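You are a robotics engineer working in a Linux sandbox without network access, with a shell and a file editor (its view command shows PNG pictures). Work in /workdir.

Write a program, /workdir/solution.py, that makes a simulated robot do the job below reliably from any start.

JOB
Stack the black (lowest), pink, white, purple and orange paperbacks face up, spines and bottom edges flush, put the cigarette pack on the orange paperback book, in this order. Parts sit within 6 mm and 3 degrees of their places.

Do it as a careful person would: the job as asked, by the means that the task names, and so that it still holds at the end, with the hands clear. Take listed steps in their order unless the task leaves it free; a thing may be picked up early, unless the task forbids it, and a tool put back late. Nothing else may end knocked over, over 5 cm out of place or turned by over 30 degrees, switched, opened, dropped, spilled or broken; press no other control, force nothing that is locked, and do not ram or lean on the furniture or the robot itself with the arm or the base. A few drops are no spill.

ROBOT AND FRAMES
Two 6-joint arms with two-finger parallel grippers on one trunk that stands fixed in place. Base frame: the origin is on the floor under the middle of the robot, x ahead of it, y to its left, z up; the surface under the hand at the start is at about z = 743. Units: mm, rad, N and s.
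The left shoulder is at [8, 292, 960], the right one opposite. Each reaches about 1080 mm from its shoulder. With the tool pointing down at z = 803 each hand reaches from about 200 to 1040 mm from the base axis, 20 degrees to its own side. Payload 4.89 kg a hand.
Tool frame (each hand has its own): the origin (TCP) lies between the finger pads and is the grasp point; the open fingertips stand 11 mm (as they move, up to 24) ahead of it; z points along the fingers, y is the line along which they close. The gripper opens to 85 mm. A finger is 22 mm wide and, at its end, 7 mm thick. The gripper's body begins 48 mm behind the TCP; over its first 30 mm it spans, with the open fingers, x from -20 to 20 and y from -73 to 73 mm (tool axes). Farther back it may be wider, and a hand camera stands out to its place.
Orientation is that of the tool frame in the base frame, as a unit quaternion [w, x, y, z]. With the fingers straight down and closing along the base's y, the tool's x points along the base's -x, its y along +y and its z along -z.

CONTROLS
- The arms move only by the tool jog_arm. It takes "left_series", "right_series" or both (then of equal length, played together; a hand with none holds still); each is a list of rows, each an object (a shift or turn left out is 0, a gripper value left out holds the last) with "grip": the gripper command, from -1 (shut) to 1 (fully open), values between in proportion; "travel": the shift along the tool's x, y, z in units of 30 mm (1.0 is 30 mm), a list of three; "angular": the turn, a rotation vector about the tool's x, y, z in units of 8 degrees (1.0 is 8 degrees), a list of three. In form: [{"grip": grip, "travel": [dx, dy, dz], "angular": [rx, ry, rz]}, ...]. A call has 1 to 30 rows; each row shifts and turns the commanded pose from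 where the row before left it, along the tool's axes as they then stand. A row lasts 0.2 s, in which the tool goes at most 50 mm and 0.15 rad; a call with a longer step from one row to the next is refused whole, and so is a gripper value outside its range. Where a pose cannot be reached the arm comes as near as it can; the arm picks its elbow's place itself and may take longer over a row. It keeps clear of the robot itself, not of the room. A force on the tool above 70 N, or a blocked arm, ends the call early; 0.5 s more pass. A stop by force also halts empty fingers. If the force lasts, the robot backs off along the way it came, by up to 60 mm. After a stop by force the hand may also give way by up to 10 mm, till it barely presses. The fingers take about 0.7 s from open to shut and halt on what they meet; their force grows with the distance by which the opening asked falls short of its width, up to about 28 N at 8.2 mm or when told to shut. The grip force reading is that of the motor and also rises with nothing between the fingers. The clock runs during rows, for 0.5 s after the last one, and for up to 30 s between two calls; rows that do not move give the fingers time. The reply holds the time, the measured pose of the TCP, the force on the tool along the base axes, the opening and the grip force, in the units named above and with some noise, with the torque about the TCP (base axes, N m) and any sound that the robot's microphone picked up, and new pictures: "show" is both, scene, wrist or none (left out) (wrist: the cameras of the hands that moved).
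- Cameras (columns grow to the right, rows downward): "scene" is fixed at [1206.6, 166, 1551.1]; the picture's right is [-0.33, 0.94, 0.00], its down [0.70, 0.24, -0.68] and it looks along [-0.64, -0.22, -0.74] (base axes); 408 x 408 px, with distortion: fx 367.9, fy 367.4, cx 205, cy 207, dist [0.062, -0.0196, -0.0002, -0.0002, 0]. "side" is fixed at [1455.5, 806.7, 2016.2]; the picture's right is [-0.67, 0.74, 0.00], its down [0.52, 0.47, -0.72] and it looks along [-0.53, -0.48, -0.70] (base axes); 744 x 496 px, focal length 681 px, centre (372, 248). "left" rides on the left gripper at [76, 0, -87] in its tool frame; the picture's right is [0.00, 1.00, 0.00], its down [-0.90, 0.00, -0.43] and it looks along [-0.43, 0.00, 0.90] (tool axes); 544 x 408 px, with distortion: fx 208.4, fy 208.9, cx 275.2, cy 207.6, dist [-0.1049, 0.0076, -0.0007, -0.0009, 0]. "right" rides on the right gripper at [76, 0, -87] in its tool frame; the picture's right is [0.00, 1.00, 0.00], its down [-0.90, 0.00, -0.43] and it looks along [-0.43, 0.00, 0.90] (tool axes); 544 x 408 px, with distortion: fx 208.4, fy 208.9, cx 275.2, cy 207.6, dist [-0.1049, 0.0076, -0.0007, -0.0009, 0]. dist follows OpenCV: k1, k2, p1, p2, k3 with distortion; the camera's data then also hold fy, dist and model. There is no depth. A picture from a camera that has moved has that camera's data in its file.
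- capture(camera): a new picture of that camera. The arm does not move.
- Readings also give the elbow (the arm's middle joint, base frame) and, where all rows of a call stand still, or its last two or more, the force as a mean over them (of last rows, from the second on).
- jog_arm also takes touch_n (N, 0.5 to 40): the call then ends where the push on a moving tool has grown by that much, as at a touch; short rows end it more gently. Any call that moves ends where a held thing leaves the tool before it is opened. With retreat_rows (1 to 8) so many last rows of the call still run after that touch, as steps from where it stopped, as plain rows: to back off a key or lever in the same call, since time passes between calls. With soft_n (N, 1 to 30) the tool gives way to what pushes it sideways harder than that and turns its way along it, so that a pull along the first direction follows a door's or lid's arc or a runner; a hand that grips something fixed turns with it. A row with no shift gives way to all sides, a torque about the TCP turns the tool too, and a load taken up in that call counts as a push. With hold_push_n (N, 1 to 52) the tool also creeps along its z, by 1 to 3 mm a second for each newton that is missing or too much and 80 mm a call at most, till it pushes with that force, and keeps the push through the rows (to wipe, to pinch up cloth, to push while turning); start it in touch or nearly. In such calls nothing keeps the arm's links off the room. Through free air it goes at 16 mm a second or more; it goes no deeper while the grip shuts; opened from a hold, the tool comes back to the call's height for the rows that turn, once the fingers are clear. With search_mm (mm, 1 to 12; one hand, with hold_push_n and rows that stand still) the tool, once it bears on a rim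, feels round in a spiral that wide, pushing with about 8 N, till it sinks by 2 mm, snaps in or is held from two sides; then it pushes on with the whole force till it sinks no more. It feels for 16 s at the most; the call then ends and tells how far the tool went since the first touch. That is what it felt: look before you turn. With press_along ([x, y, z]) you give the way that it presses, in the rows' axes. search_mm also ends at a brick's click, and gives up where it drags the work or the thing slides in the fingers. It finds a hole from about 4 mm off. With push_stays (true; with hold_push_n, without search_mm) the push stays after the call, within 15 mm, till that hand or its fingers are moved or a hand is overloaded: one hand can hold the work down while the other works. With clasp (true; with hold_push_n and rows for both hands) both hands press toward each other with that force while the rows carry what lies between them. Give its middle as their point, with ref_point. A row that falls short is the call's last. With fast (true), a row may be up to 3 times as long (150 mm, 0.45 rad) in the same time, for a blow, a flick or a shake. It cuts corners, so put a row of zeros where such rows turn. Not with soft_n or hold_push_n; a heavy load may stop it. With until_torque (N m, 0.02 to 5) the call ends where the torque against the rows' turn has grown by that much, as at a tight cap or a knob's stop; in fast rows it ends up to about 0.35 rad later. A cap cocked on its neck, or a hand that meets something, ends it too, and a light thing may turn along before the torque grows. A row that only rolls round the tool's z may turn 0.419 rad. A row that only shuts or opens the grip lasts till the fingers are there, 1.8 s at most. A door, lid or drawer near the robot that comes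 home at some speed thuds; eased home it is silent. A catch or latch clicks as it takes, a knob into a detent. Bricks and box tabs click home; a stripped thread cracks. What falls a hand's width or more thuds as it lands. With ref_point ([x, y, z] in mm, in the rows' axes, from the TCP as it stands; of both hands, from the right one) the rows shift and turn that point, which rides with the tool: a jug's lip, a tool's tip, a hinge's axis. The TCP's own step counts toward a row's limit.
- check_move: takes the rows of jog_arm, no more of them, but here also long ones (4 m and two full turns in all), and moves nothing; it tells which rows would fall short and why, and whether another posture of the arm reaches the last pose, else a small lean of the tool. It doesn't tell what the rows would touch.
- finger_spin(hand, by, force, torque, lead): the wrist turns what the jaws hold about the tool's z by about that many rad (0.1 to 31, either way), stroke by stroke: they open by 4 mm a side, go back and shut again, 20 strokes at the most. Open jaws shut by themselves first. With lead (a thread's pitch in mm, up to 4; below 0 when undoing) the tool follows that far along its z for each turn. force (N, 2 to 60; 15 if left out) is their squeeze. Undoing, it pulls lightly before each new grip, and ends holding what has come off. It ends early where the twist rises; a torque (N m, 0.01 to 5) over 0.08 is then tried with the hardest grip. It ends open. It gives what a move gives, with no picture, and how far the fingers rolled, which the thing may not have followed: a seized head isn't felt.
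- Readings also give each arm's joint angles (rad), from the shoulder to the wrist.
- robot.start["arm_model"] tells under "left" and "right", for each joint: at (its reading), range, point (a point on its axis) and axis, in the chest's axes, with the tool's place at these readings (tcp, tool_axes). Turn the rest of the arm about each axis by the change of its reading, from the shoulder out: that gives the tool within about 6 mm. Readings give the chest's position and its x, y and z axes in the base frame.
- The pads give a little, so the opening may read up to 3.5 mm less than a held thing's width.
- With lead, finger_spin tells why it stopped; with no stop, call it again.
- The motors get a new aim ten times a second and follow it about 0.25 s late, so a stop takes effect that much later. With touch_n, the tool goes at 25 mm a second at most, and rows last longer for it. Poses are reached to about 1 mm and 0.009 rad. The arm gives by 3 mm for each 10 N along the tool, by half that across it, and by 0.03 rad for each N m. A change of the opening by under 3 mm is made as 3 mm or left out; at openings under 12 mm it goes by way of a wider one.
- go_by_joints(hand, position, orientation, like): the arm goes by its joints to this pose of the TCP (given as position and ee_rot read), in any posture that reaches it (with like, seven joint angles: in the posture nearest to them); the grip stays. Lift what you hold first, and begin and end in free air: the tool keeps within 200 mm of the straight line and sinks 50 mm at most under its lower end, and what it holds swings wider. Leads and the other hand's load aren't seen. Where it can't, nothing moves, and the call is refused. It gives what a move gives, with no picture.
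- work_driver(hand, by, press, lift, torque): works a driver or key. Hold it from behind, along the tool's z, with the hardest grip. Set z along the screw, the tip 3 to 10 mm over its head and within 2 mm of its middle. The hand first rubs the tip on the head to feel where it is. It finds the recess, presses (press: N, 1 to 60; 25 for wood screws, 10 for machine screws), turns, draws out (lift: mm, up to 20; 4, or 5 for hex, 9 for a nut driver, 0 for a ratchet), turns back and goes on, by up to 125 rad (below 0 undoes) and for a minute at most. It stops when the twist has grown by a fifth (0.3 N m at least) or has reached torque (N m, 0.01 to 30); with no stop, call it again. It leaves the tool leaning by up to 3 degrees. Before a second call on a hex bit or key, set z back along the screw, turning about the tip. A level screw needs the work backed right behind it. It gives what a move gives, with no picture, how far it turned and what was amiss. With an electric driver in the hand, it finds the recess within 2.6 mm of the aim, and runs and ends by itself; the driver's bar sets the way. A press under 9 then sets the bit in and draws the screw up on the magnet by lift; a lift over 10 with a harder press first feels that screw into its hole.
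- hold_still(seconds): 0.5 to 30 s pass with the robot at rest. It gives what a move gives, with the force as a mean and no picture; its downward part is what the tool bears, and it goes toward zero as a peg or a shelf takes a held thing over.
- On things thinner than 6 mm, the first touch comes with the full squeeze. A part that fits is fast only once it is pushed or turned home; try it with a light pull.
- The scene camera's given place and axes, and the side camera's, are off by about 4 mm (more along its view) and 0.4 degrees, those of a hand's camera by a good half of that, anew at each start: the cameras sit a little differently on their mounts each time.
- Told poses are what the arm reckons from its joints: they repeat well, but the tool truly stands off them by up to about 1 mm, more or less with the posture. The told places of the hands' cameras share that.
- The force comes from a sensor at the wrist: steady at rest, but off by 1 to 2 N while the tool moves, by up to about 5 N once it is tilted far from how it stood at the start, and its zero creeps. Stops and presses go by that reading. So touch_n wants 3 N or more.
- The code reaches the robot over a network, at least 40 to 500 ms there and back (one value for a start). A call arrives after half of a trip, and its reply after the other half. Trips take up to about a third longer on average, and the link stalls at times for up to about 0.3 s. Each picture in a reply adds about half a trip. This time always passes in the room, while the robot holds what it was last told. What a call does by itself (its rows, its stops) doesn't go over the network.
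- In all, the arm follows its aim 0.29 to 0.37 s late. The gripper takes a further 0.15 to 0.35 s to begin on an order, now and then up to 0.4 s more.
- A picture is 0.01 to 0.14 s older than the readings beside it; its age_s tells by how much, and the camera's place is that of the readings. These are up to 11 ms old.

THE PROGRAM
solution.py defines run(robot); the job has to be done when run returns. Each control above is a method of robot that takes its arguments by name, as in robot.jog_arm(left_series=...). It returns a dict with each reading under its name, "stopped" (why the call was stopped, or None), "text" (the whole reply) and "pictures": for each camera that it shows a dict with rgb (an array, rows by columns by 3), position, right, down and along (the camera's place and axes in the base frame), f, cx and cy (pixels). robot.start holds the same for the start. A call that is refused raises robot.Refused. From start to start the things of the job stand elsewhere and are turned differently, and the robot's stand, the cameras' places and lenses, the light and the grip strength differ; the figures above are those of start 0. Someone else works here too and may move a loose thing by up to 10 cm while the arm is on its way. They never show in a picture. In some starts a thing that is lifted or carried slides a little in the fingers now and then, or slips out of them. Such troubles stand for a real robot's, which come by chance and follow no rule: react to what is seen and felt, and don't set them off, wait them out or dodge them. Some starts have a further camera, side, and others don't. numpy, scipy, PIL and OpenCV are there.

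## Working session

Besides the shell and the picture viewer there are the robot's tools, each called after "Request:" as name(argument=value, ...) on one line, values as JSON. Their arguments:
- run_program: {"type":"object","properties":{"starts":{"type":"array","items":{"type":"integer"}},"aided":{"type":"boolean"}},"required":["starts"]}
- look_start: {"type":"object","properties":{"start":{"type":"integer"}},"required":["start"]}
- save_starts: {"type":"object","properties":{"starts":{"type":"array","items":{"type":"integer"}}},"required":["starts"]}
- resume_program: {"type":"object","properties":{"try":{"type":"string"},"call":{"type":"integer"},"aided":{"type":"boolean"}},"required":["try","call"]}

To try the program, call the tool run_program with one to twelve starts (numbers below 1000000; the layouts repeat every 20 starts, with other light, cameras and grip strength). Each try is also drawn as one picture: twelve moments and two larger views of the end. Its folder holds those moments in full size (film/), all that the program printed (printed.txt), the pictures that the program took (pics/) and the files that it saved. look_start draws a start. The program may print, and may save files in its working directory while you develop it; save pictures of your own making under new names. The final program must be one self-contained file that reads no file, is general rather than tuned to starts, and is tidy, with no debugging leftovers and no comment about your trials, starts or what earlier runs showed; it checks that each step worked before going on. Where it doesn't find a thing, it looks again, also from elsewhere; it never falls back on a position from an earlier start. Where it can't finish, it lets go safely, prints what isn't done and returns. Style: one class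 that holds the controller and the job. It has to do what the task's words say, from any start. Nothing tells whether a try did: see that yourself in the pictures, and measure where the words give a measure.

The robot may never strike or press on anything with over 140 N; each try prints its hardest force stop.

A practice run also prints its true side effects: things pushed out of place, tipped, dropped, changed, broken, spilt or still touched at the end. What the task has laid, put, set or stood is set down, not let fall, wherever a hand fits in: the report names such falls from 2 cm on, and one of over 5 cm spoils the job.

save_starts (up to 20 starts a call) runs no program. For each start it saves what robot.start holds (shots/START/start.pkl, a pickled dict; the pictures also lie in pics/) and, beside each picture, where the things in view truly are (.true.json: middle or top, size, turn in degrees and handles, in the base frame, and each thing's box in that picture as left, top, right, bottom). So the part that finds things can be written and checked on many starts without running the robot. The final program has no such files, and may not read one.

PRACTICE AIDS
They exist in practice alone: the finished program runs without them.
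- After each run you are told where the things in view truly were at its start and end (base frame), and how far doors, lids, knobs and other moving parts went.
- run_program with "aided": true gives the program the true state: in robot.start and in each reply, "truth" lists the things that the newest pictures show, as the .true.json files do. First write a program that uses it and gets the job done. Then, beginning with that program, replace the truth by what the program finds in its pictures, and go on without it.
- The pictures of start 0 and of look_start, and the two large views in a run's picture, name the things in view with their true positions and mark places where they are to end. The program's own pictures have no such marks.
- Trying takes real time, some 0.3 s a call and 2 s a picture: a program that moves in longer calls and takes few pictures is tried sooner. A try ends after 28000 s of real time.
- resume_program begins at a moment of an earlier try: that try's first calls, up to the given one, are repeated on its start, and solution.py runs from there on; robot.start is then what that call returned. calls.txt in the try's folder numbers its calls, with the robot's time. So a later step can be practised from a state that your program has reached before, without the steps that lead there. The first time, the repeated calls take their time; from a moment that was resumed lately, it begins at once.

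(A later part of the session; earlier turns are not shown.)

```bash
cd /workdir; grep -v "      hold" runs/013_start19/log.txt | cut -c1-200 | tail -n +8
```

```text
  12    17 PLAN black -> black ('drag', '', '(774.6 -61.3 97.0)') 1.9s
  17    37      see black (585.6 -240.5 97.0) lv8.0 LEAN true (583 -240 97) z755 tilt 3 cov 1.00 [59, 62] d[ 1.   0.8  0.3 -0. ] z28.6 tilt 3.2 moved 1.3
  20    40    close_in True cov 0.89 [55] d[ 0.4  0.4 -0.8  0. ] z27.8 tilt 3.0
  21    43       STOP stopped in row 11 (right hand): the force on the tool changed by as much as was asked; the commanded
  21    43       move {'pace': 3, 'touch_n': 4} False {'right': (array([ 0.6, -0.1,  7.5]), array([0.5, 0.1, 1. ]))}
  22    44       move {'pace': 7} True {'right': (array([-0.5,  2.5,  6.2]), array([-3. ,  4. , 14.8]))}
  23    45       move {'pace': 7} True {'right': (array([0.2, 2.3, 9.3]), array([-3.9,  3.7, 21.6]))}
  24    47       move {'pace': 7} True {'right': (array([-1.1, -1.4, 10.1]), array([-9.1, -6.5, 25.2]))}
  25    48       move {'pace': 7} True {'right': (array([ 0.4, -1.4, 11.3]), array([-6.9, -7.2, 27.2]))}
  26    50       move {'pace': 7} True {'right': (array([-0. , -1.7, 11.9]), array([-7.2, -8.5, 28. ]))}
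  27    51       move {'pace': 7} True {'right': (array([-0.2, -2.2, 11.9]), array([-7.1, -9.2, 28.6]))}
  28    53       move {'pace': 7} True {'right': (array([-0.2, -1.8, 12.2]), array([-6.9, -7.9, 27.5]))}
  29    54       move {'pace': 7} True {'right': (array([ 0.4, -1.7, 12.3]), array([-8.2, -8.2, 27.6]))}
  30    56       move {'pace': 7} True {'right': (array([ 0.9, -1.5, 12.7]), array([-6.7, -6.4, 25.1]))}
  31    57       move {'pace': 7} True {'right': (array([-0.2, -0.1, 11.3]), array([-7.2, -4.8, 23.9]))}
  32    58       move {'pace': 7} True {'right': (array([ 0.4, -0.4, 10.6]), array([-6.6, -4.2, 22. ]))}
  33    60       move {'pace': 7} True {'right': (array([ 0.5, -0.4, 10.5]), array([-6.5, -5.9, 21.6]))}
  34    62       move {'pace': 7} True {'right': (array([ 0.3, -0.7,  6.6]), array([-6.3, -5.4, 13.1]))}
  35    62       STOP stopped in row 3 (right hand): the held thing left the tool; the commanded pose is now the measured 
  39    64      see black (762.7 -86.7 86.1) lv0.0 true (761 -87 86) z748 tilt 0 cov 1.00 [21, 57, 61] d[-0.6 -0.1  1.3  0.1] z21.5 tilt 0.3 moved 53.8
  39    64      searched ['black 1.00', 'pink 0.00']
  39    64 PLAN black -> black ('drag', '', '(782.7 -56.7 86.1)') 3.8s
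  43    78      see black (762.4 -86.7 86.1) lv0.0 true (761 -87 86) z748 tilt 0 cov 1.00 [22, 57, 62] d[-0.3  0.   0.   0. ] z21.5 tilt 0.1 moved 0.4
  43    78      searched ['pink 0.00']
  46    86    close_in True cov 0.71 [7, 43] d[ 0.9  0.6 -0.6 -0.1] z20.9 tilt 0.4
  47    88       STOP stopped in row 9 (right hand): the force on the tool changed by as much as was asked; the commanded 
  47    88       move {'pace': 3, 'touch_n': 4} False {'right': (array([0.1, 0.1, 5.4]), array([0. , 0.4, 0.6]))}
  48    90       move {'pace': 7} True {'right': (array([0. , 0. , 8.6]), array([-5.4, -1.5, 17.1]))}
  49    90       move {'pace': 7} True {'right': (array([ 0.1,  0.2, 12. ]), array([-4.1, -1.1, 23. ]))}
  50    92       move {'pace': 7} True {'right': (array([-0.2, -3.3, 12.3]), array([ -6.2, -11.1,  25.4]))}
  51    94       STOP stopped in row 3 (right hand): the held thing left the tool; the commanded pose is now the measured 
  55    95      see black (779.9 -66.1 85.6) lv0.0 true (778 -66 85) z748 tilt 0 cov 1.00 [15, 56, 62] d[-0.7 -0.2  1.3  0. ] z21.6 tilt 0.0 moved 10.8
  55    95      searched ['black 1.00', 'pink 0.00']
  55    95 PLAN black -> black None 0.5s
  55    95 PLAN pink -> pink ('stack', 0, '(786.4 -66.6 85.6)') 0.1s
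  60   110      see pink (526.0 -145.4 147.5) lv0.0 true (526 -145 147) z745 tilt 0 cov 0.97 [49, 56, 52] d[ 2.1  1.9 -0.9  0.5] z8.8 tilt 0.3 moved 3.6
  60   110      see black (779.9 -66.1 85.6) lv0.0 true (778 -66 85) z748 tilt 0 cov 1.00 [2, 49, 62] d[-1.6  0.4 -0.6  0.1] z21.0 tilt 0.3 moved 0.0
  63   114    close_in True cov 0.62 [26, 30] d[-0.2 -0.1  0.3 -0.1] z9.1 tilt 0.4
  64   116       move {'pace': 5, 'touch_n': 5} True {'left': (array([-0.2,  0.1,  0.3]), array([1.4, 0.3, 0.7])), 'right': (array([-0.5, -0.9,  0. ]), array([-0.3, -0.3, -0.5]))}
  73   125      see black (779.9 -66.1 85.6) lv0.0 true (778 -66 85) z748 tilt 0 cov 1.00 [15, 7, 62] d[-1.4 -0.  -0.3 -0.4] z21.3 tilt 0.3 moved 0.0
  74   129   !! TRUTH moved black pap [-62.  -1.   0.] yaw 1.0 since call 73
  80   137    stack_unmoved False cov 0.00 [] d[-2.5 -3.2  1.6  0.5] z23.2 tilt 3.6
  87   148      see black (716.0 -66.8 85.7) lv0.0 true (716 -67 86) z748 tilt 0 cov 0.95 [10, 18, 57] d[ 1.8  1.6  3.7 -0.1] z21.3 tilt 0.1 moved 64.1
  87   148      searched ['black 0.95']
  97   166      see pink (480.0 -200.0 135.8) lv0.0 true (480 -200 136) z745 tilt 0 cov 0.97 [45, 53, 55] d[-0.   0.   0.3  0.8] z9.0 tilt 0.3 moved 1.9
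  97   166 PLAN black -> black None 0.4s
  97   166 PLAN pink -> pink ('stack', 0, '(722.0 -66.8 85.6)') 0.1s
 101   169      see pink (480.2 -199.9 135.9) lv0.0 true (480 -200 136) z745 tilt 0 cov 0.94 [45, 54, 50] d[ 0.2  0.  -0.1  0.1] z8.8 tilt 0.3 moved 0.4
 101   169      see black (715.5 -66.3 85.6) lv0.0 true (716 -67 86) z748 tilt 0 cov 0.98 [38, 53, 61] d[0.3 0.1 0.1 0.2] z21.4 tilt 0.1 moved 0.0
 105   174    close_in True cov 0.71 [32, 36] d[-0.3 -0.   0.5 -0.1] z9.3 tilt 0.3
 106   177       move {'pace': 5, 'touch_n': 5} True {'left': (array([ 0.2, -0.5,  0. ]), array([ 0.8, -0.1,  0.6])), 'right': (array([-0.6,  0.2, -0.4]), array([0.1, 0.2, 0.5]))}
 115   186      see black (715.5 -66.3 85.6) lv0.0 true (716 -67 86) z748 tilt 0 cov 0.97 [24, 13, 60] d[ 0.1 -0.3 -0.  -0.1] z21.3 tilt 0.1 moved 0.0
 121   196    stack_unmoved True cov 0.79 [37, 48] d[ 0.5 -1.9 -0.6 -0. ] z20.7 tilt 0.2
 121   196    centre_for [-0.1  0.  -0.6] cov 0.73 [9, 13, 39] d[ 0.1 -0.   1.1  0.6] z40.6 tilt 2.1
 134   214      see pink (721.3 -66.4 85.6) lv20.6 true (721 -67 85) z766 tilt 0 cov 0.97 [42, 57, 60] d[-0.7  0.4  1.4 -0. ] z30.7 tilt 0.2 moved 0.8
 134   214   in_place pink True off 0.8 [0.4 0.7 0. ]
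 134   214 PLAN white -> white ('stack', 0, '(722.6 -65.9 85.6)') 0.3s
 138   219      see white (391.5 2.4 163.6) lv0.0 true (391 2 163) z746 tilt 0 cov 0.97 [33, 36, 22] d[ 0.4  0.8 -0.2  0.3] z11.9 tilt 0.2 moved 1.5
 138   219      see pink (721.3 -66.4 85.6) lv20.6 true (721 -67 85) z766 tilt 0 cov 1.00 [63] d[-1.2 -0.9 -2.4 -0. ] z28.3 tilt 0.3 moved 0.0
 141   222    close_in True cov 0.64 [22, 22] d[-0.2 -0.1  0.2  0. ] z12.0 tilt 0.2
 142   225       move {'pace': 5, 'touch_n': 5} True {'left': (array([-0.2,  0.5, -0.3]), array([ 1.9, -0.3,  0.5])), 'right': (array([0.3, 0.1, 0.1]), array([0. , 0.4, 0.1]))}
 149   232      see pink (721.3 -66.4 85.6) lv20.6 true (721 -67 85) z766 tilt 0 cov 1.00 [63] d[-1.1 -0.8 -2.3 -0.1] z28.4 tilt 0.4 moved 0.0
 157   245    stack_unmoved True cov 0.63 [34, 18] d[ 0.6  1.1 -0.2  0.1] z30.4 tilt 0.5
 157   245    centre_for [-0.5  0.  -0.3] cov 0.87 [3, 10, 34] d[ 0.5 -0.   1.9  0.3] z52.7 tilt 0.7
 170   263      see white (722.4 -65.3 86.0) lv29.3 true (722 -66 86) z776 tilt 0 cov 0.97 [28, 31, 35] d[-0.2  0.6  1.7  0.3] z42.7 tilt 0.1 moved 1.4
 170   263   in_place white True off 1.4 [0.5 0.3 0.3]
 170   263 PLAN purple -> purple ('stack', 0, '(737.7 -78.0 85.6)') 0.5s
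 174   269      see purple (520.4 234.9 101.8) lv0.0 true (520 234 102) z748 tilt 0 cov 1.00 [61, 65, 64] d[ 1.   1.1  1.  -0. ] z20.7 tilt 0.2 moved 1.5
 174   269      see white (722.4 -65.3 86.0) lv29.3 true (722 -66 86) z776 tilt 0 cov 1.00 [39] d[-1.4 -1.  -2.8 -0.3] z39.9 tilt 0.6 moved 0.0
 178   274    close_in True cov 0.95 [51, 48] d[-0.   0.  -0.1 -0. ] z20.6 tilt 0.1
 179   277       move {'pace': 5, 'touch_n': 5} True {'left': (array([-0.1, -0.2,  0.8]), array([ 1.2, -0.8,  0.6])), 'right': (array([0.2, 0.1, 0. ]), array([ 0.3,  0.2, -0.5]))}
 186   284      see white (722.4 -65.3 86.0) lv29.3 true (722 -66 86) z776 tilt 0 cov 1.00 [39] d[-1.1 -0.9 -2.5 -0.3] z40.2 tilt 0.5 moved 0.0
 192   293    stack_unmoved True cov 0.90 [23, 24] d[ 0.7  0.7  0.  -0. ] z42.7 tilt 0.2
 192   293    centre_for [-0.3 -0.9 -0.1] cov 0.83 [14, 14, 51] d[0.3 0.9 1.  0.1] z71.5 tilt 0.7
 205   311      see purple (736.6 -77.8 86.5) lv41.0 true (736 -79 86) z790 tilt 0 cov 1.00 [59, 62, 42] d[-1.1  0.2  1.8  0.8] z62.5 tilt 0.2 moved 2.5
 205   311   in_place purple True off 2.5 [0.2 1.1 0.8]
 205   311 PLAN orange -> orange ('drag', '', '(543.6 382.9 71.3)') 0.4s
 210   319      see orange (594.7 442.8 71.4) lv0.0 true (594 443 71) z747 tilt 0 cov 1.00 [27, 24] d[ 1.1 -0.1 -0.4  0.1] z15.2 tilt 1.1 moved 1.3
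 210   319      see purple (736.6 -77.8 86.5) lv41.0 true (736 -79 86) z790 tilt 0 cov 0.98 [35, 65] d[-0.2  0.2 -0.5 -0.4] z61.9 tilt 0.4 moved 0.0
 213   322    close_in True cov 0.93 [25] d[-0.1  0.3 -0.1 -0.1] z15.5 tilt 0.3
 214   325       STOP stopped in row 11 (left hand): the force on the tool changed by as much as was asked; the commanded 
 214   325       move {'pace': 3, 'touch_n': 4} False {'left': (array([-0. ,  0.1,  6.8]), array([ 0.9, -0.6,  1.2]))}
 215   327       move {'pace': 7} True {'left': (array([ 0.6, -0.2,  4.6]), array([-1.3, -1. , 18.3]))}
 216   328       move {'pace': 7} True {'left': (array([ 0.8,  0. , 11.5]), array([-2.9, -1.1, 27.6]))}
 217   331       move {'pace': 7} True {'left': (array([2.8, 1. , 9.8]), array([ 3. ,  2.1, 26.3]))}
 218   333       move {'pace': 7} True {'left': (array([ 3.9,  2. , 11.8]), array([ 5.6,  5.2, 27.7]))}
 219   334       STOP stopped in row 3 (left hand): the held thing left the tool; the commanded pose is now the measured o
 223   336      see orange (547.8 398.6 72.4) lv0.0 true (547 398 72) z747 tilt 0 cov 1.00 [27, 26] d[-0.2 -0.2  1.   0. ] z15.1 tilt 0.9 moved 17.9
 223   336      see purple (736.6 -77.8 86.5) lv41.0 true (736 -79 86) z790 tilt 0 cov 0.98 [26, 37, 65] d[-0.2  0.2 -0.5 -0.3] z61.9 tilt 0.4 moved 0.0
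 223   336      searched ['orange 1.00']
 223   336 PLAN orange -> orange ('stack', 0, '(741.3 -82.8 85.6)') 0.5s
 228   346      see orange (549.0 398.1 72.3) lv0.0 true (547 398 72) z747 tilt 0 cov 1.00 [24, 24, 27] d[ 1.3 -0.3  2.2  0.1] z17.8 tilt 0.4 moved 1.4
 228   346      see pack (737.7 104.8 -37.6) lv0.0 true (737 105 -39) z753 tilt 0 cov 0.92 [2, 10] d[3.4 1.7 4.  4.5] z24.9 tilt 7.9 moved 3.1
 228   346      see purple (736.6 -77.8 86.5) lv41.0 true (736 -79 86) z790 tilt 0 cov 1.00 [12, 66] d[ 0.2  0.1 -0.5  0. ] z62.0 tilt 0.3 moved 0.0
 231   349    close_in True cov 0.89 [17, 18] d[-0.3  0.1 -0.5 -0. ] z16.9 tilt 0.2
 232   351       move {'pace': 5, 'touch_n': 5} True {'left': (array([ 0.9, -0.2,  0.8]), array([ 0.7, -0.5,  0. ])), 'right': (array([ 0. ,  0.1, -0.3]), array([0.3, 0.3, 0.2]))}
 240   360      see purple (736.6 -77.8 86.5) lv41.0 true (736 -79 86) z790 tilt 0 cov 0.98 [65] d[-1.6 -1.  -2.7 -0.1] z59.7 tilt 0.1 moved 0.0
 247   371    stack_unmoved True cov 0.97 [64, 28] d[ 0.6  0.7 -0.7  0.1] z61.7 tilt 0.0
 247   371    centre_for [ 1.1 -0.4  0.3] cov 0.33 [5, 8] d[-1.1  0.4  1.1 -0.3] z87.2 tilt 0.6
 260   389      see orange (740.8 -82.8 85.7) lv60.7 true (740 -83 86) z809 tilt 0 cov 0.96 [15, 18, 7] d[-0.5  0.2  2.3  0.2] z78.6 tilt 0.3 moved 0.6
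 260   389   in_place orange True off 0.6 [0.  0.5 0.1]
 260   389 PLAN pack -> pack ('stack', 0, '(738.3 -82.6 85.6)') 0.0s
 265   394      see pack (737.0 103.6 -39.9) lv0.0 true (737 105 -39) z753 tilt 0 cov 1.00 [13, 12] d[ 0.1 -0.1 -0.7 -0.6] z20.4 tilt 0.5 moved 0.8
 265   394      see orange (740.8 -82.8 85.7) lv60.7 true (740 -83 86) z809 tilt 0 cov 1.00 [15, 15, 27] d[0.2 0.3 0.3 0.4] z78.5 tilt 0.7 moved 0.0
 269   398    close_in True cov 0.62 [8] d[-1.7 -1.4 -4.2  0.4] z16.8 tilt 8.3
 270   401       move {'pace': 5, 'touch_n': 4} True {'left': (array([-0.4, -0.2,  0.4]), array([ 1.4, -0.6,  0.4]))}
 271   402       pinch True 45.5 10.9
 272   404       pinch True 45.5 11.0
 273   409       pinch True 45.5 11.1
 274   412       STOP stopped in row 9 (left hand): the force on the tool changed by as much as was asked; the commanded p
 274   412       move {'pace': 1.5, 'touch_n': 3} False {'left': (array([0.2, 0. , 2.6]), array([ 0.6, -1.1,  1.9]))}
 280   416      see pack (737.5 -82.8 86.3) lv76.3 true (737 -83 86) z831 tilt 0 cov 1.00 [7, 12] d[-0.9 -0.1  0.3  0.8] z97.6 tilt 2.1 moved 1.4
 280   416   in_place pack True off 1.4 [-0.2  0.9  0.7]
```

```bash
cd /workdir; grep -v "      hold\|STOP\|pace': 7\|searched" runs/013_start4/log.txt | cut -c1-190 | sed -n '2,32p'; echo ...; grep -n "PLAN purple" runs/013_start4/log.txt
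```

```text
  12    20    pink (549.6 -282.1 137.8) lv0.0 true (550 -283 138) z745 tilt 0
  12    20    white (410.8 -157.7 156.6) lv0.0 true (410 -159 157) z746 tilt 0
  12    20    purple (619.2 16.1 -5.4) lv0.0 true (618 16 -5) z748 tilt 0
  12    20    orange (604.2 295.9 72.1) lv0.0 true (603 295 72) z747 tilt 0
  12    20    pack (853.2 -2.6 -157.5) lv0.0 true (853 -4 -158) z753 tilt 0
  12    20   mounts {'left': array([ 0.2, -0.8,  0.7, -3.7, -0.5,  2.4]), 'right': array([ 0.5,  0.3, -1.5, -1.7, -0.3,  0.3]), 'scene': array([-0.9, -3.8,  1.9, -0.2,  1.7, -0.9])} ['black 
  12    20 PLAN black -> purple ('carry', 1, '(500.0 120.0 -45.0)') 4.2s
  18    40      see purple (619.2 16.1 -5.4) lv0.0 true (618 16 -5) z748 tilt 0 cov 1.00 [64, 65, 64] d[-0.   0.   0.3 -0.1] z20.1 tilt 0.3 moved 0.1
  18    40      see black (591.0 -385.9 88.3) lv0.0 true (595 -384 88) z755 tilt 3 cov 1.00 [62] d[-4.3 -1.2 -5.4 -0.1] z22.3 tilt 3.5 moved 5.5
  21    44    close_in True cov 0.89 [37, 27] d[-0.2  0.1  0.7 -0.5] z20.7 tilt 0.4
  22    47       move {'pace': 5, 'touch_n': 5} True {'left': (array([ 0.1,  0. , -0.3]), array([-0.2, -0.3,  0.8])), 'right': (array([0.7, 0.4, 0.7]), array([ 0.8, -0.3,  0.3]))}
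  44    77      see purple (500.4 120.2 -45.3) lv0.0 true (500 120 -45) z748 tilt 0 cov 1.00 [66, 44, 58] d[ 0.3  0.3  0.6 -0.4] z20.3 tilt 0.4 moved 1.0
  44    77 PLAN black -> black ('drag', '', '(741.0 -175.9 88.3)') 3.9s
  48    86      see black (595.6 -383.8 87.6) lv7.4 LEAN true (595 -384 88) z755 tilt 3 cov 1.00 [62, 62] d[ 4.6  2.1  7.4 -0.7] z28.0 tilt 3.2 moved 6.4
  48    86    close_in False cov 1.00 [2, 13] d[-0.5  0.4 -0.7  0.4] z20.3 tilt 2.8
  48    86 PLAN black -> black ('drag', '', '(735.6 -173.8 87.6)') 2.3s
  52    91      see black (595.4 -383.6 87.6) lv7.1 LEAN true (595 -384 88) z755 tilt 3 cov 1.00 [62, 62] d[-0.2  0.2 -0.3 -0. ] z27.7 tilt 3.2 moved 0.4
  56    96    close_in True cov 0.87 [54] d[ 0.4  0.1 -0.5 -0. ] z27.2 tilt 2.9
  57    99       move {'pace': 3, 'touch_n': 4} False {'right': (array([-0.5,  0. ,  8.3]), array([ 0.5, -0.7,  1.1]))}
  75   120      see black (734.5 -184.3 85.1) lv5.1 LEAN true (734 -186 85) z754 tilt 2 cov 1.00 [59, 59] d[-0.3 -0.1  0.7 -0. ] z25.7 tilt 2.5 moved 16.1
  75   120 PLAN black -> black ('drag', '', '(764.5 -144.3 85.1)') 2.3s
  79   130      see pink (553.2 -277.6 139.0) lv0.0 true (553 -280 139) z745 tilt 0 cov 0.41 [7, 19] d[4.1 3.9 0.2 1.7] z9.0 tilt 1.8 moved 7.1
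  79   130      see black (734.4 -184.1 85.1) lv5.1 LEAN true (734 -186 85) z754 tilt 2 cov 1.00 [60, 60] d[-0.1  0.2 -0.  -0. ] z25.7 tilt 2.6 moved 0.2
  84   135    close_in True cov 0.82 [51] d[ 0.1  0.6 -0.   0. ] z25.6 tilt 2.5
  85   139       move {'pace': 3, 'touch_n': 4} False {'right': (array([ 0.3, -0.4,  7.7]), array([0.1, 0.4, 2.1]))}
  94   146      see black (761.3 -151.3 84.8) lv0.0 true (761 -153 85) z753 tilt 2 cov 1.00 [2, 59, 56] d[-3.2 -7.   4.3 -0.3] z24.9 tilt 2.2 moved 8.4
  94   146 PLAN black -> black ('carry', 0, '(680.0 40.0 135.0)') 2.6s
  98   156      see black (761.3 -152.3 84.9) lv5.0 LEAN true (761 -153 85) z753 tilt 2 cov 1.00 [48, 58, 62] d[ 0.  -1.   1.6  0.2] z25.6 tilt 1.9 moved 1.4
  98   156    close_in False cov 1.00 [6, 11, 13] d[ 0.5 -0.5 -0.3 -0.2] z20.7 tilt 1.6
  98   156 PLAN black -> black ('drag', '', '(761.3 -132.3 84.9)') 2.3s
 102   165      see black (761.3 -151.2 84.8) lv0.0 true (761 -153 85) z753 tilt 2 cov 1.00 [6, 61, 56] d[ 0.   1.2 -0.7 -0.1] z24.9 tilt 2.2 moved 1.3
...
144: 213   326 PLAN purple -> purple ('carry', 2, '(440.0 -40.0 -135.0)') 0.4s
168: 247   378 PLAN purple -> purple ('stack', 3, '(703.0 49.2 134.9)') 0.4s
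196: 285   431 PLAN purple -> purple ('stack', 3, '(703.0 49.2 134.9)') 0.2s
```

```bash
cd /workdir; awk '/PLAN purple -> purple/{c++} c>=1' runs/013_start4/log.txt | grep -v "STOP\|searched" | cut -c1-190 | head -50
```

```text
 213   326 PLAN purple -> purple ('carry', 2, '(440.0 -40.0 -135.0)') 0.4s
 217   332      see purple (500.2 120.3 -45.3) lv0.0 true (500 120 -45) z748 tilt 0 cov 1.00 [66, 66, 58] d[ 0.2 -0.5  0.4 -0. ] z20.1 tilt 0.5 moved 0.6
 217   332      see white (682.8 44.7 134.6) lv29.3 true (682 44 135) z776 tilt 0 cov 1.00 [22, 26, 39] d[-0.8  0.5 -0.1 -0.1] z41.8 tilt 0.3 moved 0.0
 220   336    close_in True cov 0.92 [49, 49] d[ 0.3 -0.3  0.2 -0. ] z20.3 tilt 0.3
 221   339       move {'pace': 5, 'touch_n': 5} True {'left': (array([-0.1, -0.1, -0.1]), array([ 0.6, -0.3,  0.4])), 'right': (array([-0.5, -0.7,  0.9]), array([-0.3,  0. ,  0.2]))}
 224   342       travel failed {'left': array([-0.3, -0.1, -0.5, -0. ,  0. ]), 'right': array([-0.2,  0.6,  0.6,  0. , -0. ])}
 225   345       hold (500.2 120.3 134.7) h1.2 err 0.4 F [11.7 -1.5  2.9] [-11.2  -0.1   1.7] depth 4.8 trim [-0.1 -0.   0.3] [-0.1  0.3 -0.4] turn -0.02 span 23.3
 226   346       hold (500.2 120.3 134.7) h1.2 err 0.4 F [25.9 -1.4  6.4] [-22.8  -0.9   0.4] depth 9.8 trim [-0.1 -0.1  0.6] [-0.1  0.6 -0.7] turn -0.05 span 23.0
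 227   348       hold (500.2 120.3 134.7) h32.0 err 2.6 F [27.6 -0.4 -2.2] [-26.5   0.1  -1.8] depth 10.0 trim [ 0.5 -0.7  2.7] [0.5 0.1 0.6] turn -0.03 span 22.4
 230   348      see white (682.8 44.7 134.6) lv29.3 true (682 44 135) z776 tilt 0 cov 1.00 [3, 39] d[-0.8  0.7 -0.8 -0.2] z41.1 tilt 1.0 moved 0.0
 231   351       hold (500.2 120.3 134.7) h52.0 err 0.9 F [28.6 -0.8 -1.6] [-27.5   0.9  -1.4] depth 10.0 trim [ 0.7 -0.6  3.5] [0.7 0.5 0.9] turn -0.09 span 22.8
 232   354       hold (488.2 88.3 116.8) h52.0 err 0.8 F [29.5 -0.6 -1.1] [-29.2   0.5  -1.6] depth 9.7 trim [ 0.2 -0.7  2.9] [0.2 0.7 1.5] turn -0.00 span 22.5
 233   356       hold (476.1 56.2 98.8) h52.0 err 0.5 F [29.7  0.5 -1.4] [-29.5  -0.7  -1.8] depth 9.3 trim [-0.1 -0.7  2.6] [-0.1  0.7  1.9] turn 0.17 span 22.6
 234   358       hold (464.1 24.1 80.9) h52.0 err 0.8 F [29.5  1.5 -1.1] [-29.   -2.3  -1. ] depth 9.1 trim [-0.4 -1.1  2.1] [-0.4  0.5  2.6] turn 0.10 span 22.4
 235   361       hold (452.0 -7.9 62.9) h52.0 err 1.1 F [28.6  2.8 -2. ] [-27.7  -2.   -0.5] depth 9.1 trim [-0.3 -1.5  1.2] [-0.3  0.3  3. ] turn 0.11 span 22.1
 236   363       hold (440.0 -40.0 45.0) h52.0 err 1.1 F [26.1  2.5 -1.5] [-25.6  -1.4  -1.3] depth 9.5 trim [-0.4 -1.4  0.4] [-0.4  0.2  3.1] turn 0.35 span 22.3
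 237   366       hold (440.0 -40.0 45.0) h4.2 err 1.0 F [25.9  4.  -1.2] [-25.2  -2.9  -0.5] depth 10.0 trim [-0.3 -1.6  1.2] [-0.3 -0.   3.6] turn 0.58 span 22.0
 238   367       hold (440.0 -40.0 45.0) h4.2 err 0.6 F [27.2  2.7 -1.7] [-26.7  -2.5  -1.2] depth 10.3 trim [-0.4 -2.   0.7] [-0.4 -0.1  3.7] turn 0.56 span 22.4
 239   369       hold (440.0 -40.0 45.0) h0.9 err 0.7 F [30.1  3.3 -1.8] [-30.1  -2.5   1.4] depth 9.8 trim [-0.4 -2.   0.7] [-0.4  0.2  3.1] turn 0.52 span 21.8
 240   370       hold (440.0 -40.0 45.0) h0.9 err 0.6 F [27.1  2.8 -1.5] [-27.6  -3.7   2.1] depth 10.0 trim [-0.2 -1.8  0.8] [-0.2  0.3  2.7] turn 0.50 span 21.9
 241   372       hold (440.0 -40.0 45.0) h1.2 err 0.5 F [16.1  2.1 -1.5] [-16.8  -1.4   0.7] depth 5.2 trim [-0.1 -1.3  1.4] [-0.1  0.1  1.8] turn 0.45 span 22.1
 242   374       hold (440.0 -40.0 45.0) h1.2 err 1.7 F [ 1.2 -0.1 -0.6] [-0.6  0.2  0.2] depth 0.8 trim [-0.2 -1.2  0.9] [-0.2 -0.2  0.2] turn 0.33 span 22.9
 247   378      see purple (439.5 -39.2 -134.7) lv0.0 true (440 -40 -135) z748 tilt 0 cov 1.00 [62, 63, 59] d[-0.4  0.8  0.1  0.3] z19.8 tilt 0.3 moved 1.4
 247   378      see white (682.8 44.7 134.6) lv29.3 true (682 44 135) z776 tilt 0 cov 1.00 [39] d[-0.2  0.   0.2  0.1] z42.0 tilt 1.1 moved 0.0
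 247   378 PLAN purple -> purple ('stack', 3, '(703.0 49.2 134.9)') 0.4s
 251   384      see purple (439.9 -39.3 -134.8) lv0.0 true (440 -40 -135) z748 tilt 0 cov 1.00 [66, 66, 59] d[ 0.3 -0.1  0.6 -0.1] z20.4 tilt 0.2 moved 0.6
 251   384      see white (682.8 44.7 134.6) lv29.3 true (682 44 135) z776 tilt 0 cov 1.00 [33, 39] d[-0.4  0.7 -0.2 -0.2] z41.7 tilt 0.2 moved 0.0
 254   387    close_in True cov 0.97 [40, 41] d[-0.  -0.2  0.4 -0.2] z20.7 tilt 0.2
 255   390       move {'pace': 5, 'touch_n': 5} True {'left': (array([0. , 0.1, 0.1]), array([ 0.8, -1. ,  0.5])), 'right': (array([ 0.3, -0.1, -1. ]), array([-0.4, -0.7,  0.2]))}
 257   393       hold (439.9 -39.3 135.2) h1.2 err 0.7 F [14.1 -0.2  3.4] [-13.6  -0.2  -1. ] depth 4.3 trim [ 0.3 -0.6  0.3] [ 0.3 -0.1  0.1] turn -0.05 span 23.1
 258   395       hold (439.9 -39.3 135.2) h1.2 err 0.8 F [27.2  2.2  7.4] [-27.9   0.4  -1.1] depth 8.6 trim [ 0.5 -1.   0.5] [ 0.5 -0.2 -0.5] turn -0.15 span 22.7
 259   397       hold (439.9 -39.3 135.2) h32.0 err 3.7 F [25.3 -0.4 -2. ] [-25.5   0.6  -1.5] depth 9.1 trim [ 0.2 -0.6  3.5] [ 0.2 -0.4 -0.1] turn 0.04 span 22.8
 262   397      see white (682.8 44.7 134.6) lv29.3 true (682 44 135) z776 tilt 0 cov 0.97 [38] d[ 0.7 -0.3  1.1  0. ] z43.0 tilt 0.5 moved 0.0
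 263   400       hold (475.5 -38.6 117.1) h52.0 err 0.9 F [28.4 -0.3 -1.6] [-28.    0.8  -1.5] depth 9.1 trim [ 0.2 -0.3  4.1] [ 0.2  0.3 -0.4] turn 0.08 span 22.4
 264   403       hold (511.1 -37.8 99.1) h52.0 err 1.3 F [29.8  0.2 -1.1] [-29.5  -0.5  -2. ] depth 8.7 trim [ 0.  -0.8  3.4] [0.  0.6 0.7] turn 0.11 span 22.4
 265   405       hold (546.7 -37.0 81.0) h52.0 err 1.1 F [28.4  1.3 -1.1] [-28.6  -1.5  -1.7] depth 8.6 trim [ 0.2 -0.6  2.6] [0.2 0.9 1.4] turn 0.34 span 22.5
 266   408       hold (582.4 -36.2 62.9) h52.0 err 1.4 F [24.9  2.  -1.5] [-25.9  -2.   -1.6] depth 9.2 trim [-0.  -0.4  1.7] [-0.   1.1  2.5] turn 0.46 span 22.1
 267   410       hold (618.0 -35.4 44.9) h52.0 err 1.6 F [25.2  2.3 -0.9] [-26.2  -2.7  -1.8] depth 9.7 trim [-0.1 -1.3  0.5] [-0.1  1.1  3.7] turn 0.29 span 22.0
 270   410    stack_unmoved True cov 0.87 [30, 34] d[ 0.3 -0.8 -0.4 -0.2] z41.4 tilt 1.4
 270   410    centre_for [-0.3 -1.   1.1] cov 1.00 [13, 16, 66] d[ 0.3  1.   0.9 -1.1] z71.4 tilt 1.3
 271   414       hold (702.7 48.3 46.0) h52.0 err 1.0 F [26.8  2.4 -1.2] [-26.9  -2.7  -1.3] depth 9.9 trim [-0.9 -1.5  0.9] [-0.9  1.1  4.3] turn 0.34 span 22.0
 272   416       hold (702.7 48.3 46.0) h45.2 err 0.7 F [27.8  2.  -0.7] [-28.2  -2.5  -1.5] depth 9.9 trim [-1.2 -1.4  0.5] [-1.2  1.6  4.9] turn 0.46 span 22.0
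 273   417       hold (702.7 48.3 46.0) h45.2 err 0.7 F [28.4  1.9 -0.9] [-28.9  -1.8  -1.7] depth 9.8 trim [-0.9 -1.5 -0.1] [-0.9  2.   5.1] turn 0.52 span 21.9
 274   418       hold (702.7 48.3 46.0) h45.2 err 0.5 F [27.4  1.2 -0.9] [-27.7  -1.4  -1.8] depth 9.9 trim [-1.  -1.6  0.2] [-1.   2.3  5.2] turn 0.51 span 22.1
 275   420       hold (702.7 48.3 46.0) h41.9 err 0.8 F [28.4  2.7  0.2] [-28.9  -3.3  -0.8] depth 9.7 trim [-1.4 -1.9 -0.3] [-1.4  2.1  4.6] turn 0.64 span 21.9
 276   421       hold (702.7 48.3 46.0) h41.9 err 0.9 F [27.5  2.6  0.5] [-27.2  -4.1  -0.3] depth 9.9 trim [-1.5 -1.9 -0.8] [-1.5  2.4  3.9] turn 0.69 span 21.7
 277   422       hold (702.7 48.3 46.0) h41.9 err 0.7 F [27.7  2.6  0.5] [-27.9  -3.6   2. ] depth 9.9 trim [-1.5 -1.9 -1.3] [-1.5  2.7  3.3] turn 0.74 span 21.9
 278   424       hold (702.7 48.3 46.0) h41.9 err 0.7 F [28.   3.3  2.3] [-28.1  -3.5   1.7] depth 9.9 trim [-1.5 -1.8 -1.7] [-1.5  2.8  2.7] turn 0.79 span 21.8
 279   426       hold (702.7 48.3 46.0) h42.2 err 0.5 F [16.3  0.1  1.4] [-16.1  -1.4   3.5] depth 5.2 trim [-1.2 -1.  -0.7] [-1.2  2.1  1.5] turn 0.66 span 22.1
 280   428       hold (702.7 48.3 46.0) h42.2 err 1.1 F [ 2.3 -0.6  1.1] [-2.1  0.   1.4] depth 0.5 trim [-0.3  0.1  0.3] [-0.3  1.4  0.9] turn 0.39 span 22.6
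```

```bash
cd /workdir; grep -h "centre_for\|in_place" runs/013_start{0,4}/log.txt | cut -c1-120; grep -h "PLAN\|!!\|close_in False\|see black" runs/013_start4/log.txt | cut -c1-170 | sed -n '16,50p'
```

```text
 134   234    centre_for [ 0.6  1.2 -0.2] cov 0.57 [16, 20] d[-0.6 -1.2  0.3  0.2] z39.8 tilt 0.9
 148   256   in_place pink True off 0.5 [ 0.   0.4 -0.1]
 170   288    centre_for [ 0.6  0.9 -0.4] cov 0.69 [20, 9] d[-0.6 -0.9  1.6  0.4] z52.4 tilt 0.6
 181   306   in_place white True off 1.1 [ 0.6  0.2 -0.2]
 205   340    centre_for [-0.2 -0.1  0. ] cov 0.73 [4, 24, 30] d[ 0.2  0.1  1.  -0. ] z71.5 tilt 0.6
 217   359   in_place purple True off 2.4 [ 1.3 -0.6  0.5]
 240   394    centre_for [1.1 0.7 0.2] cov 0.63 [14, 3] d[-1.  -0.7  0.8 -0.2] z86.9 tilt 1.3
 253   415   in_place orange True off 2.2 [ 1.6 -0.1  0.4]
 272   445   in_place pack True off 1.6 [-0.2 -1.3 -0.4]
 161   256    centre_for [-1.1 -0.1  0.1] cov 0.87 [16, 50] d[ 1.1  0.1  0.3 -0.1] z39.8 tilt 0.5
 176   277   in_place pink True off 2.1 [ 0.8  1.2 -0.3]
 199   306    centre_for [-0.6 -1.   0.1] cov 0.90 [20, 30] d[ 0.6  1.   0.7 -0.1] z51.5 tilt 1.2
 213   326   in_place white True off 2.0 [ 0.1  1.6 -0.3]
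 270   410    centre_for [-0.3 -1.   1.1] cov 1.00 [13, 16, 66] d[ 0.3  1.   0.9 -1.1] z71.4 tilt 1.3
 285   431   in_place purple False off 4.0 [-0.7  1.2  1.4]
 305   453    centre_for [-0.3 -1.6  1.1] cov 0.98 [12, 14, 65] d[ 0.3  1.6  1.4 -1.1] z71.9 tilt 0.3
 315   467   in_place purple True off 3.4 [-1.3  1.6  0.7]
 357   524    centre_for [-1.2  0.4  2.3] cov 0.48 [5, 9] d[ 1.2 -0.4  2.8 -2.3] z88.9 tilt 2.0
 370   542   in_place orange False off 5.6 [ 2.3 -0.2  1.9]
 391   565    centre_for [-0.5 -1.5  1. ] cov 0.96 [23, 26] d[ 0.5  1.5  0.7 -1. ] z86.8 tilt 0.9
 402   580   in_place orange True off 3.1 [-1.4  0.9  0.8]
 423   608   in_place pack True off 1.5 [-1.   0.9  0.1]
 102   165      see black (761.3 -151.2 84.8) lv0.0 true (761 -153 85) z753 tilt 2 cov 1.00 [6, 61, 56] d[ 0.   1.2 -0.7 -0.1] z24.9 tilt 2.2 moved 1.3
 102   165    close_in False cov 1.00 [7, 13] d[-0.5  0.8 -0.5  0.7] z20.5 tilt 2.5
 102   165 PLAN black -> black ('carry', 0, '(680.0 40.0 135.0)') 2.5s
 106   173      see black (761.4 -152.3 85.0) lv5.1 LEAN true (761 -153 85) z753 tilt 2 cov 1.00 [47, 55, 62] d[ 0.1 -1.1  1.2  0.2] z25.7 tilt 1.9 moved 1.4
 106   173    close_in False cov 1.00 [6, 12, 13] d[ 0.5 -0.7 -0.1 -0.2] z20.9 tilt 1.1
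 106   173 PLAN black -> black ('drag', '', '(761.4 -132.3 85.0)') 2.2s
 110   181      see black (761.5 -151.4 84.9) lv0.0 true (761 -153 85) z753 tilt 2 cov 1.00 [5, 61, 56] d[ 0.1  1.  -0.5 -0.1] z25.2 tilt 2.3 moved 1.2
 110   181    close_in False cov 1.00 [7, 13] d[-0.5  0.6  0.1  0.4] z21.1 tilt 1.7
 110   181 PLAN black -> black ('carry', 0, '(680.0 40.0 135.0)') 2.5s
 114   189      see black (761.4 -152.1 85.0) lv0.0 true (761 -153 85) z753 tilt 2 cov 1.00 [47, 57, 62] d[-0.1 -0.8  0.9  0.1] z25.6 tilt 1.9 moved 1.0
 139   226      see black (679.7 40.1 134.9) lv0.0 true (679 40 135) z748 tilt 0 cov 1.00 [59, 62, 51] d[-0.3  0.1  0.6 -0.1] z21.2 tilt 0.1 moved 0.6
 139   226 PLAN black -> black None 0.4s
 139   226 PLAN pink -> pink ('stack', 3, '(684.3 44.7 134.9)') 0.2s
 143   233      see black (679.7 40.1 134.9) lv0.0 true (679 40 135) z748 tilt 0 cov 1.00 [13, 62] d[ 0.3 -0.1 -0.4  0.1] z20.9 tilt 0.5 moved 0.0
 156   249      see black (679.7 40.1 134.9) lv0.0 true (679 40 135) z748 tilt 0 cov 1.00 [62] d[-2.2  1.3 -3.5  0.2] z17.7 tilt 0.4 moved 0.0
 176   277 PLAN white -> white ('stack', 3, '(683.9 45.8 134.9)') 0.2s
 213   326 PLAN purple -> purple ('carry', 2, '(440.0 -40.0 -135.0)') 0.4s
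 247   378 PLAN purple -> purple ('stack', 3, '(703.0 49.2 134.9)') 0.4s
 285   431 PLAN purple -> purple ('stack', 3, '(703.0 49.2 134.9)') 0.2s
 315   467 PLAN orange -> orange ('drag', '', '(593.3 276.0 72.1)') 0.5s
 332   491 PLAN orange -> orange ('stack', 0, '(709.1 48.9 134.9)') 0.3s
 370   542 PLAN orange -> orange ('stack', 3, '(709.1 48.9 134.9)') 0.3s
 402   580 PLAN pack -> pack ('stack', 0, '(706.9 46.8 134.9)') 0.0s
```

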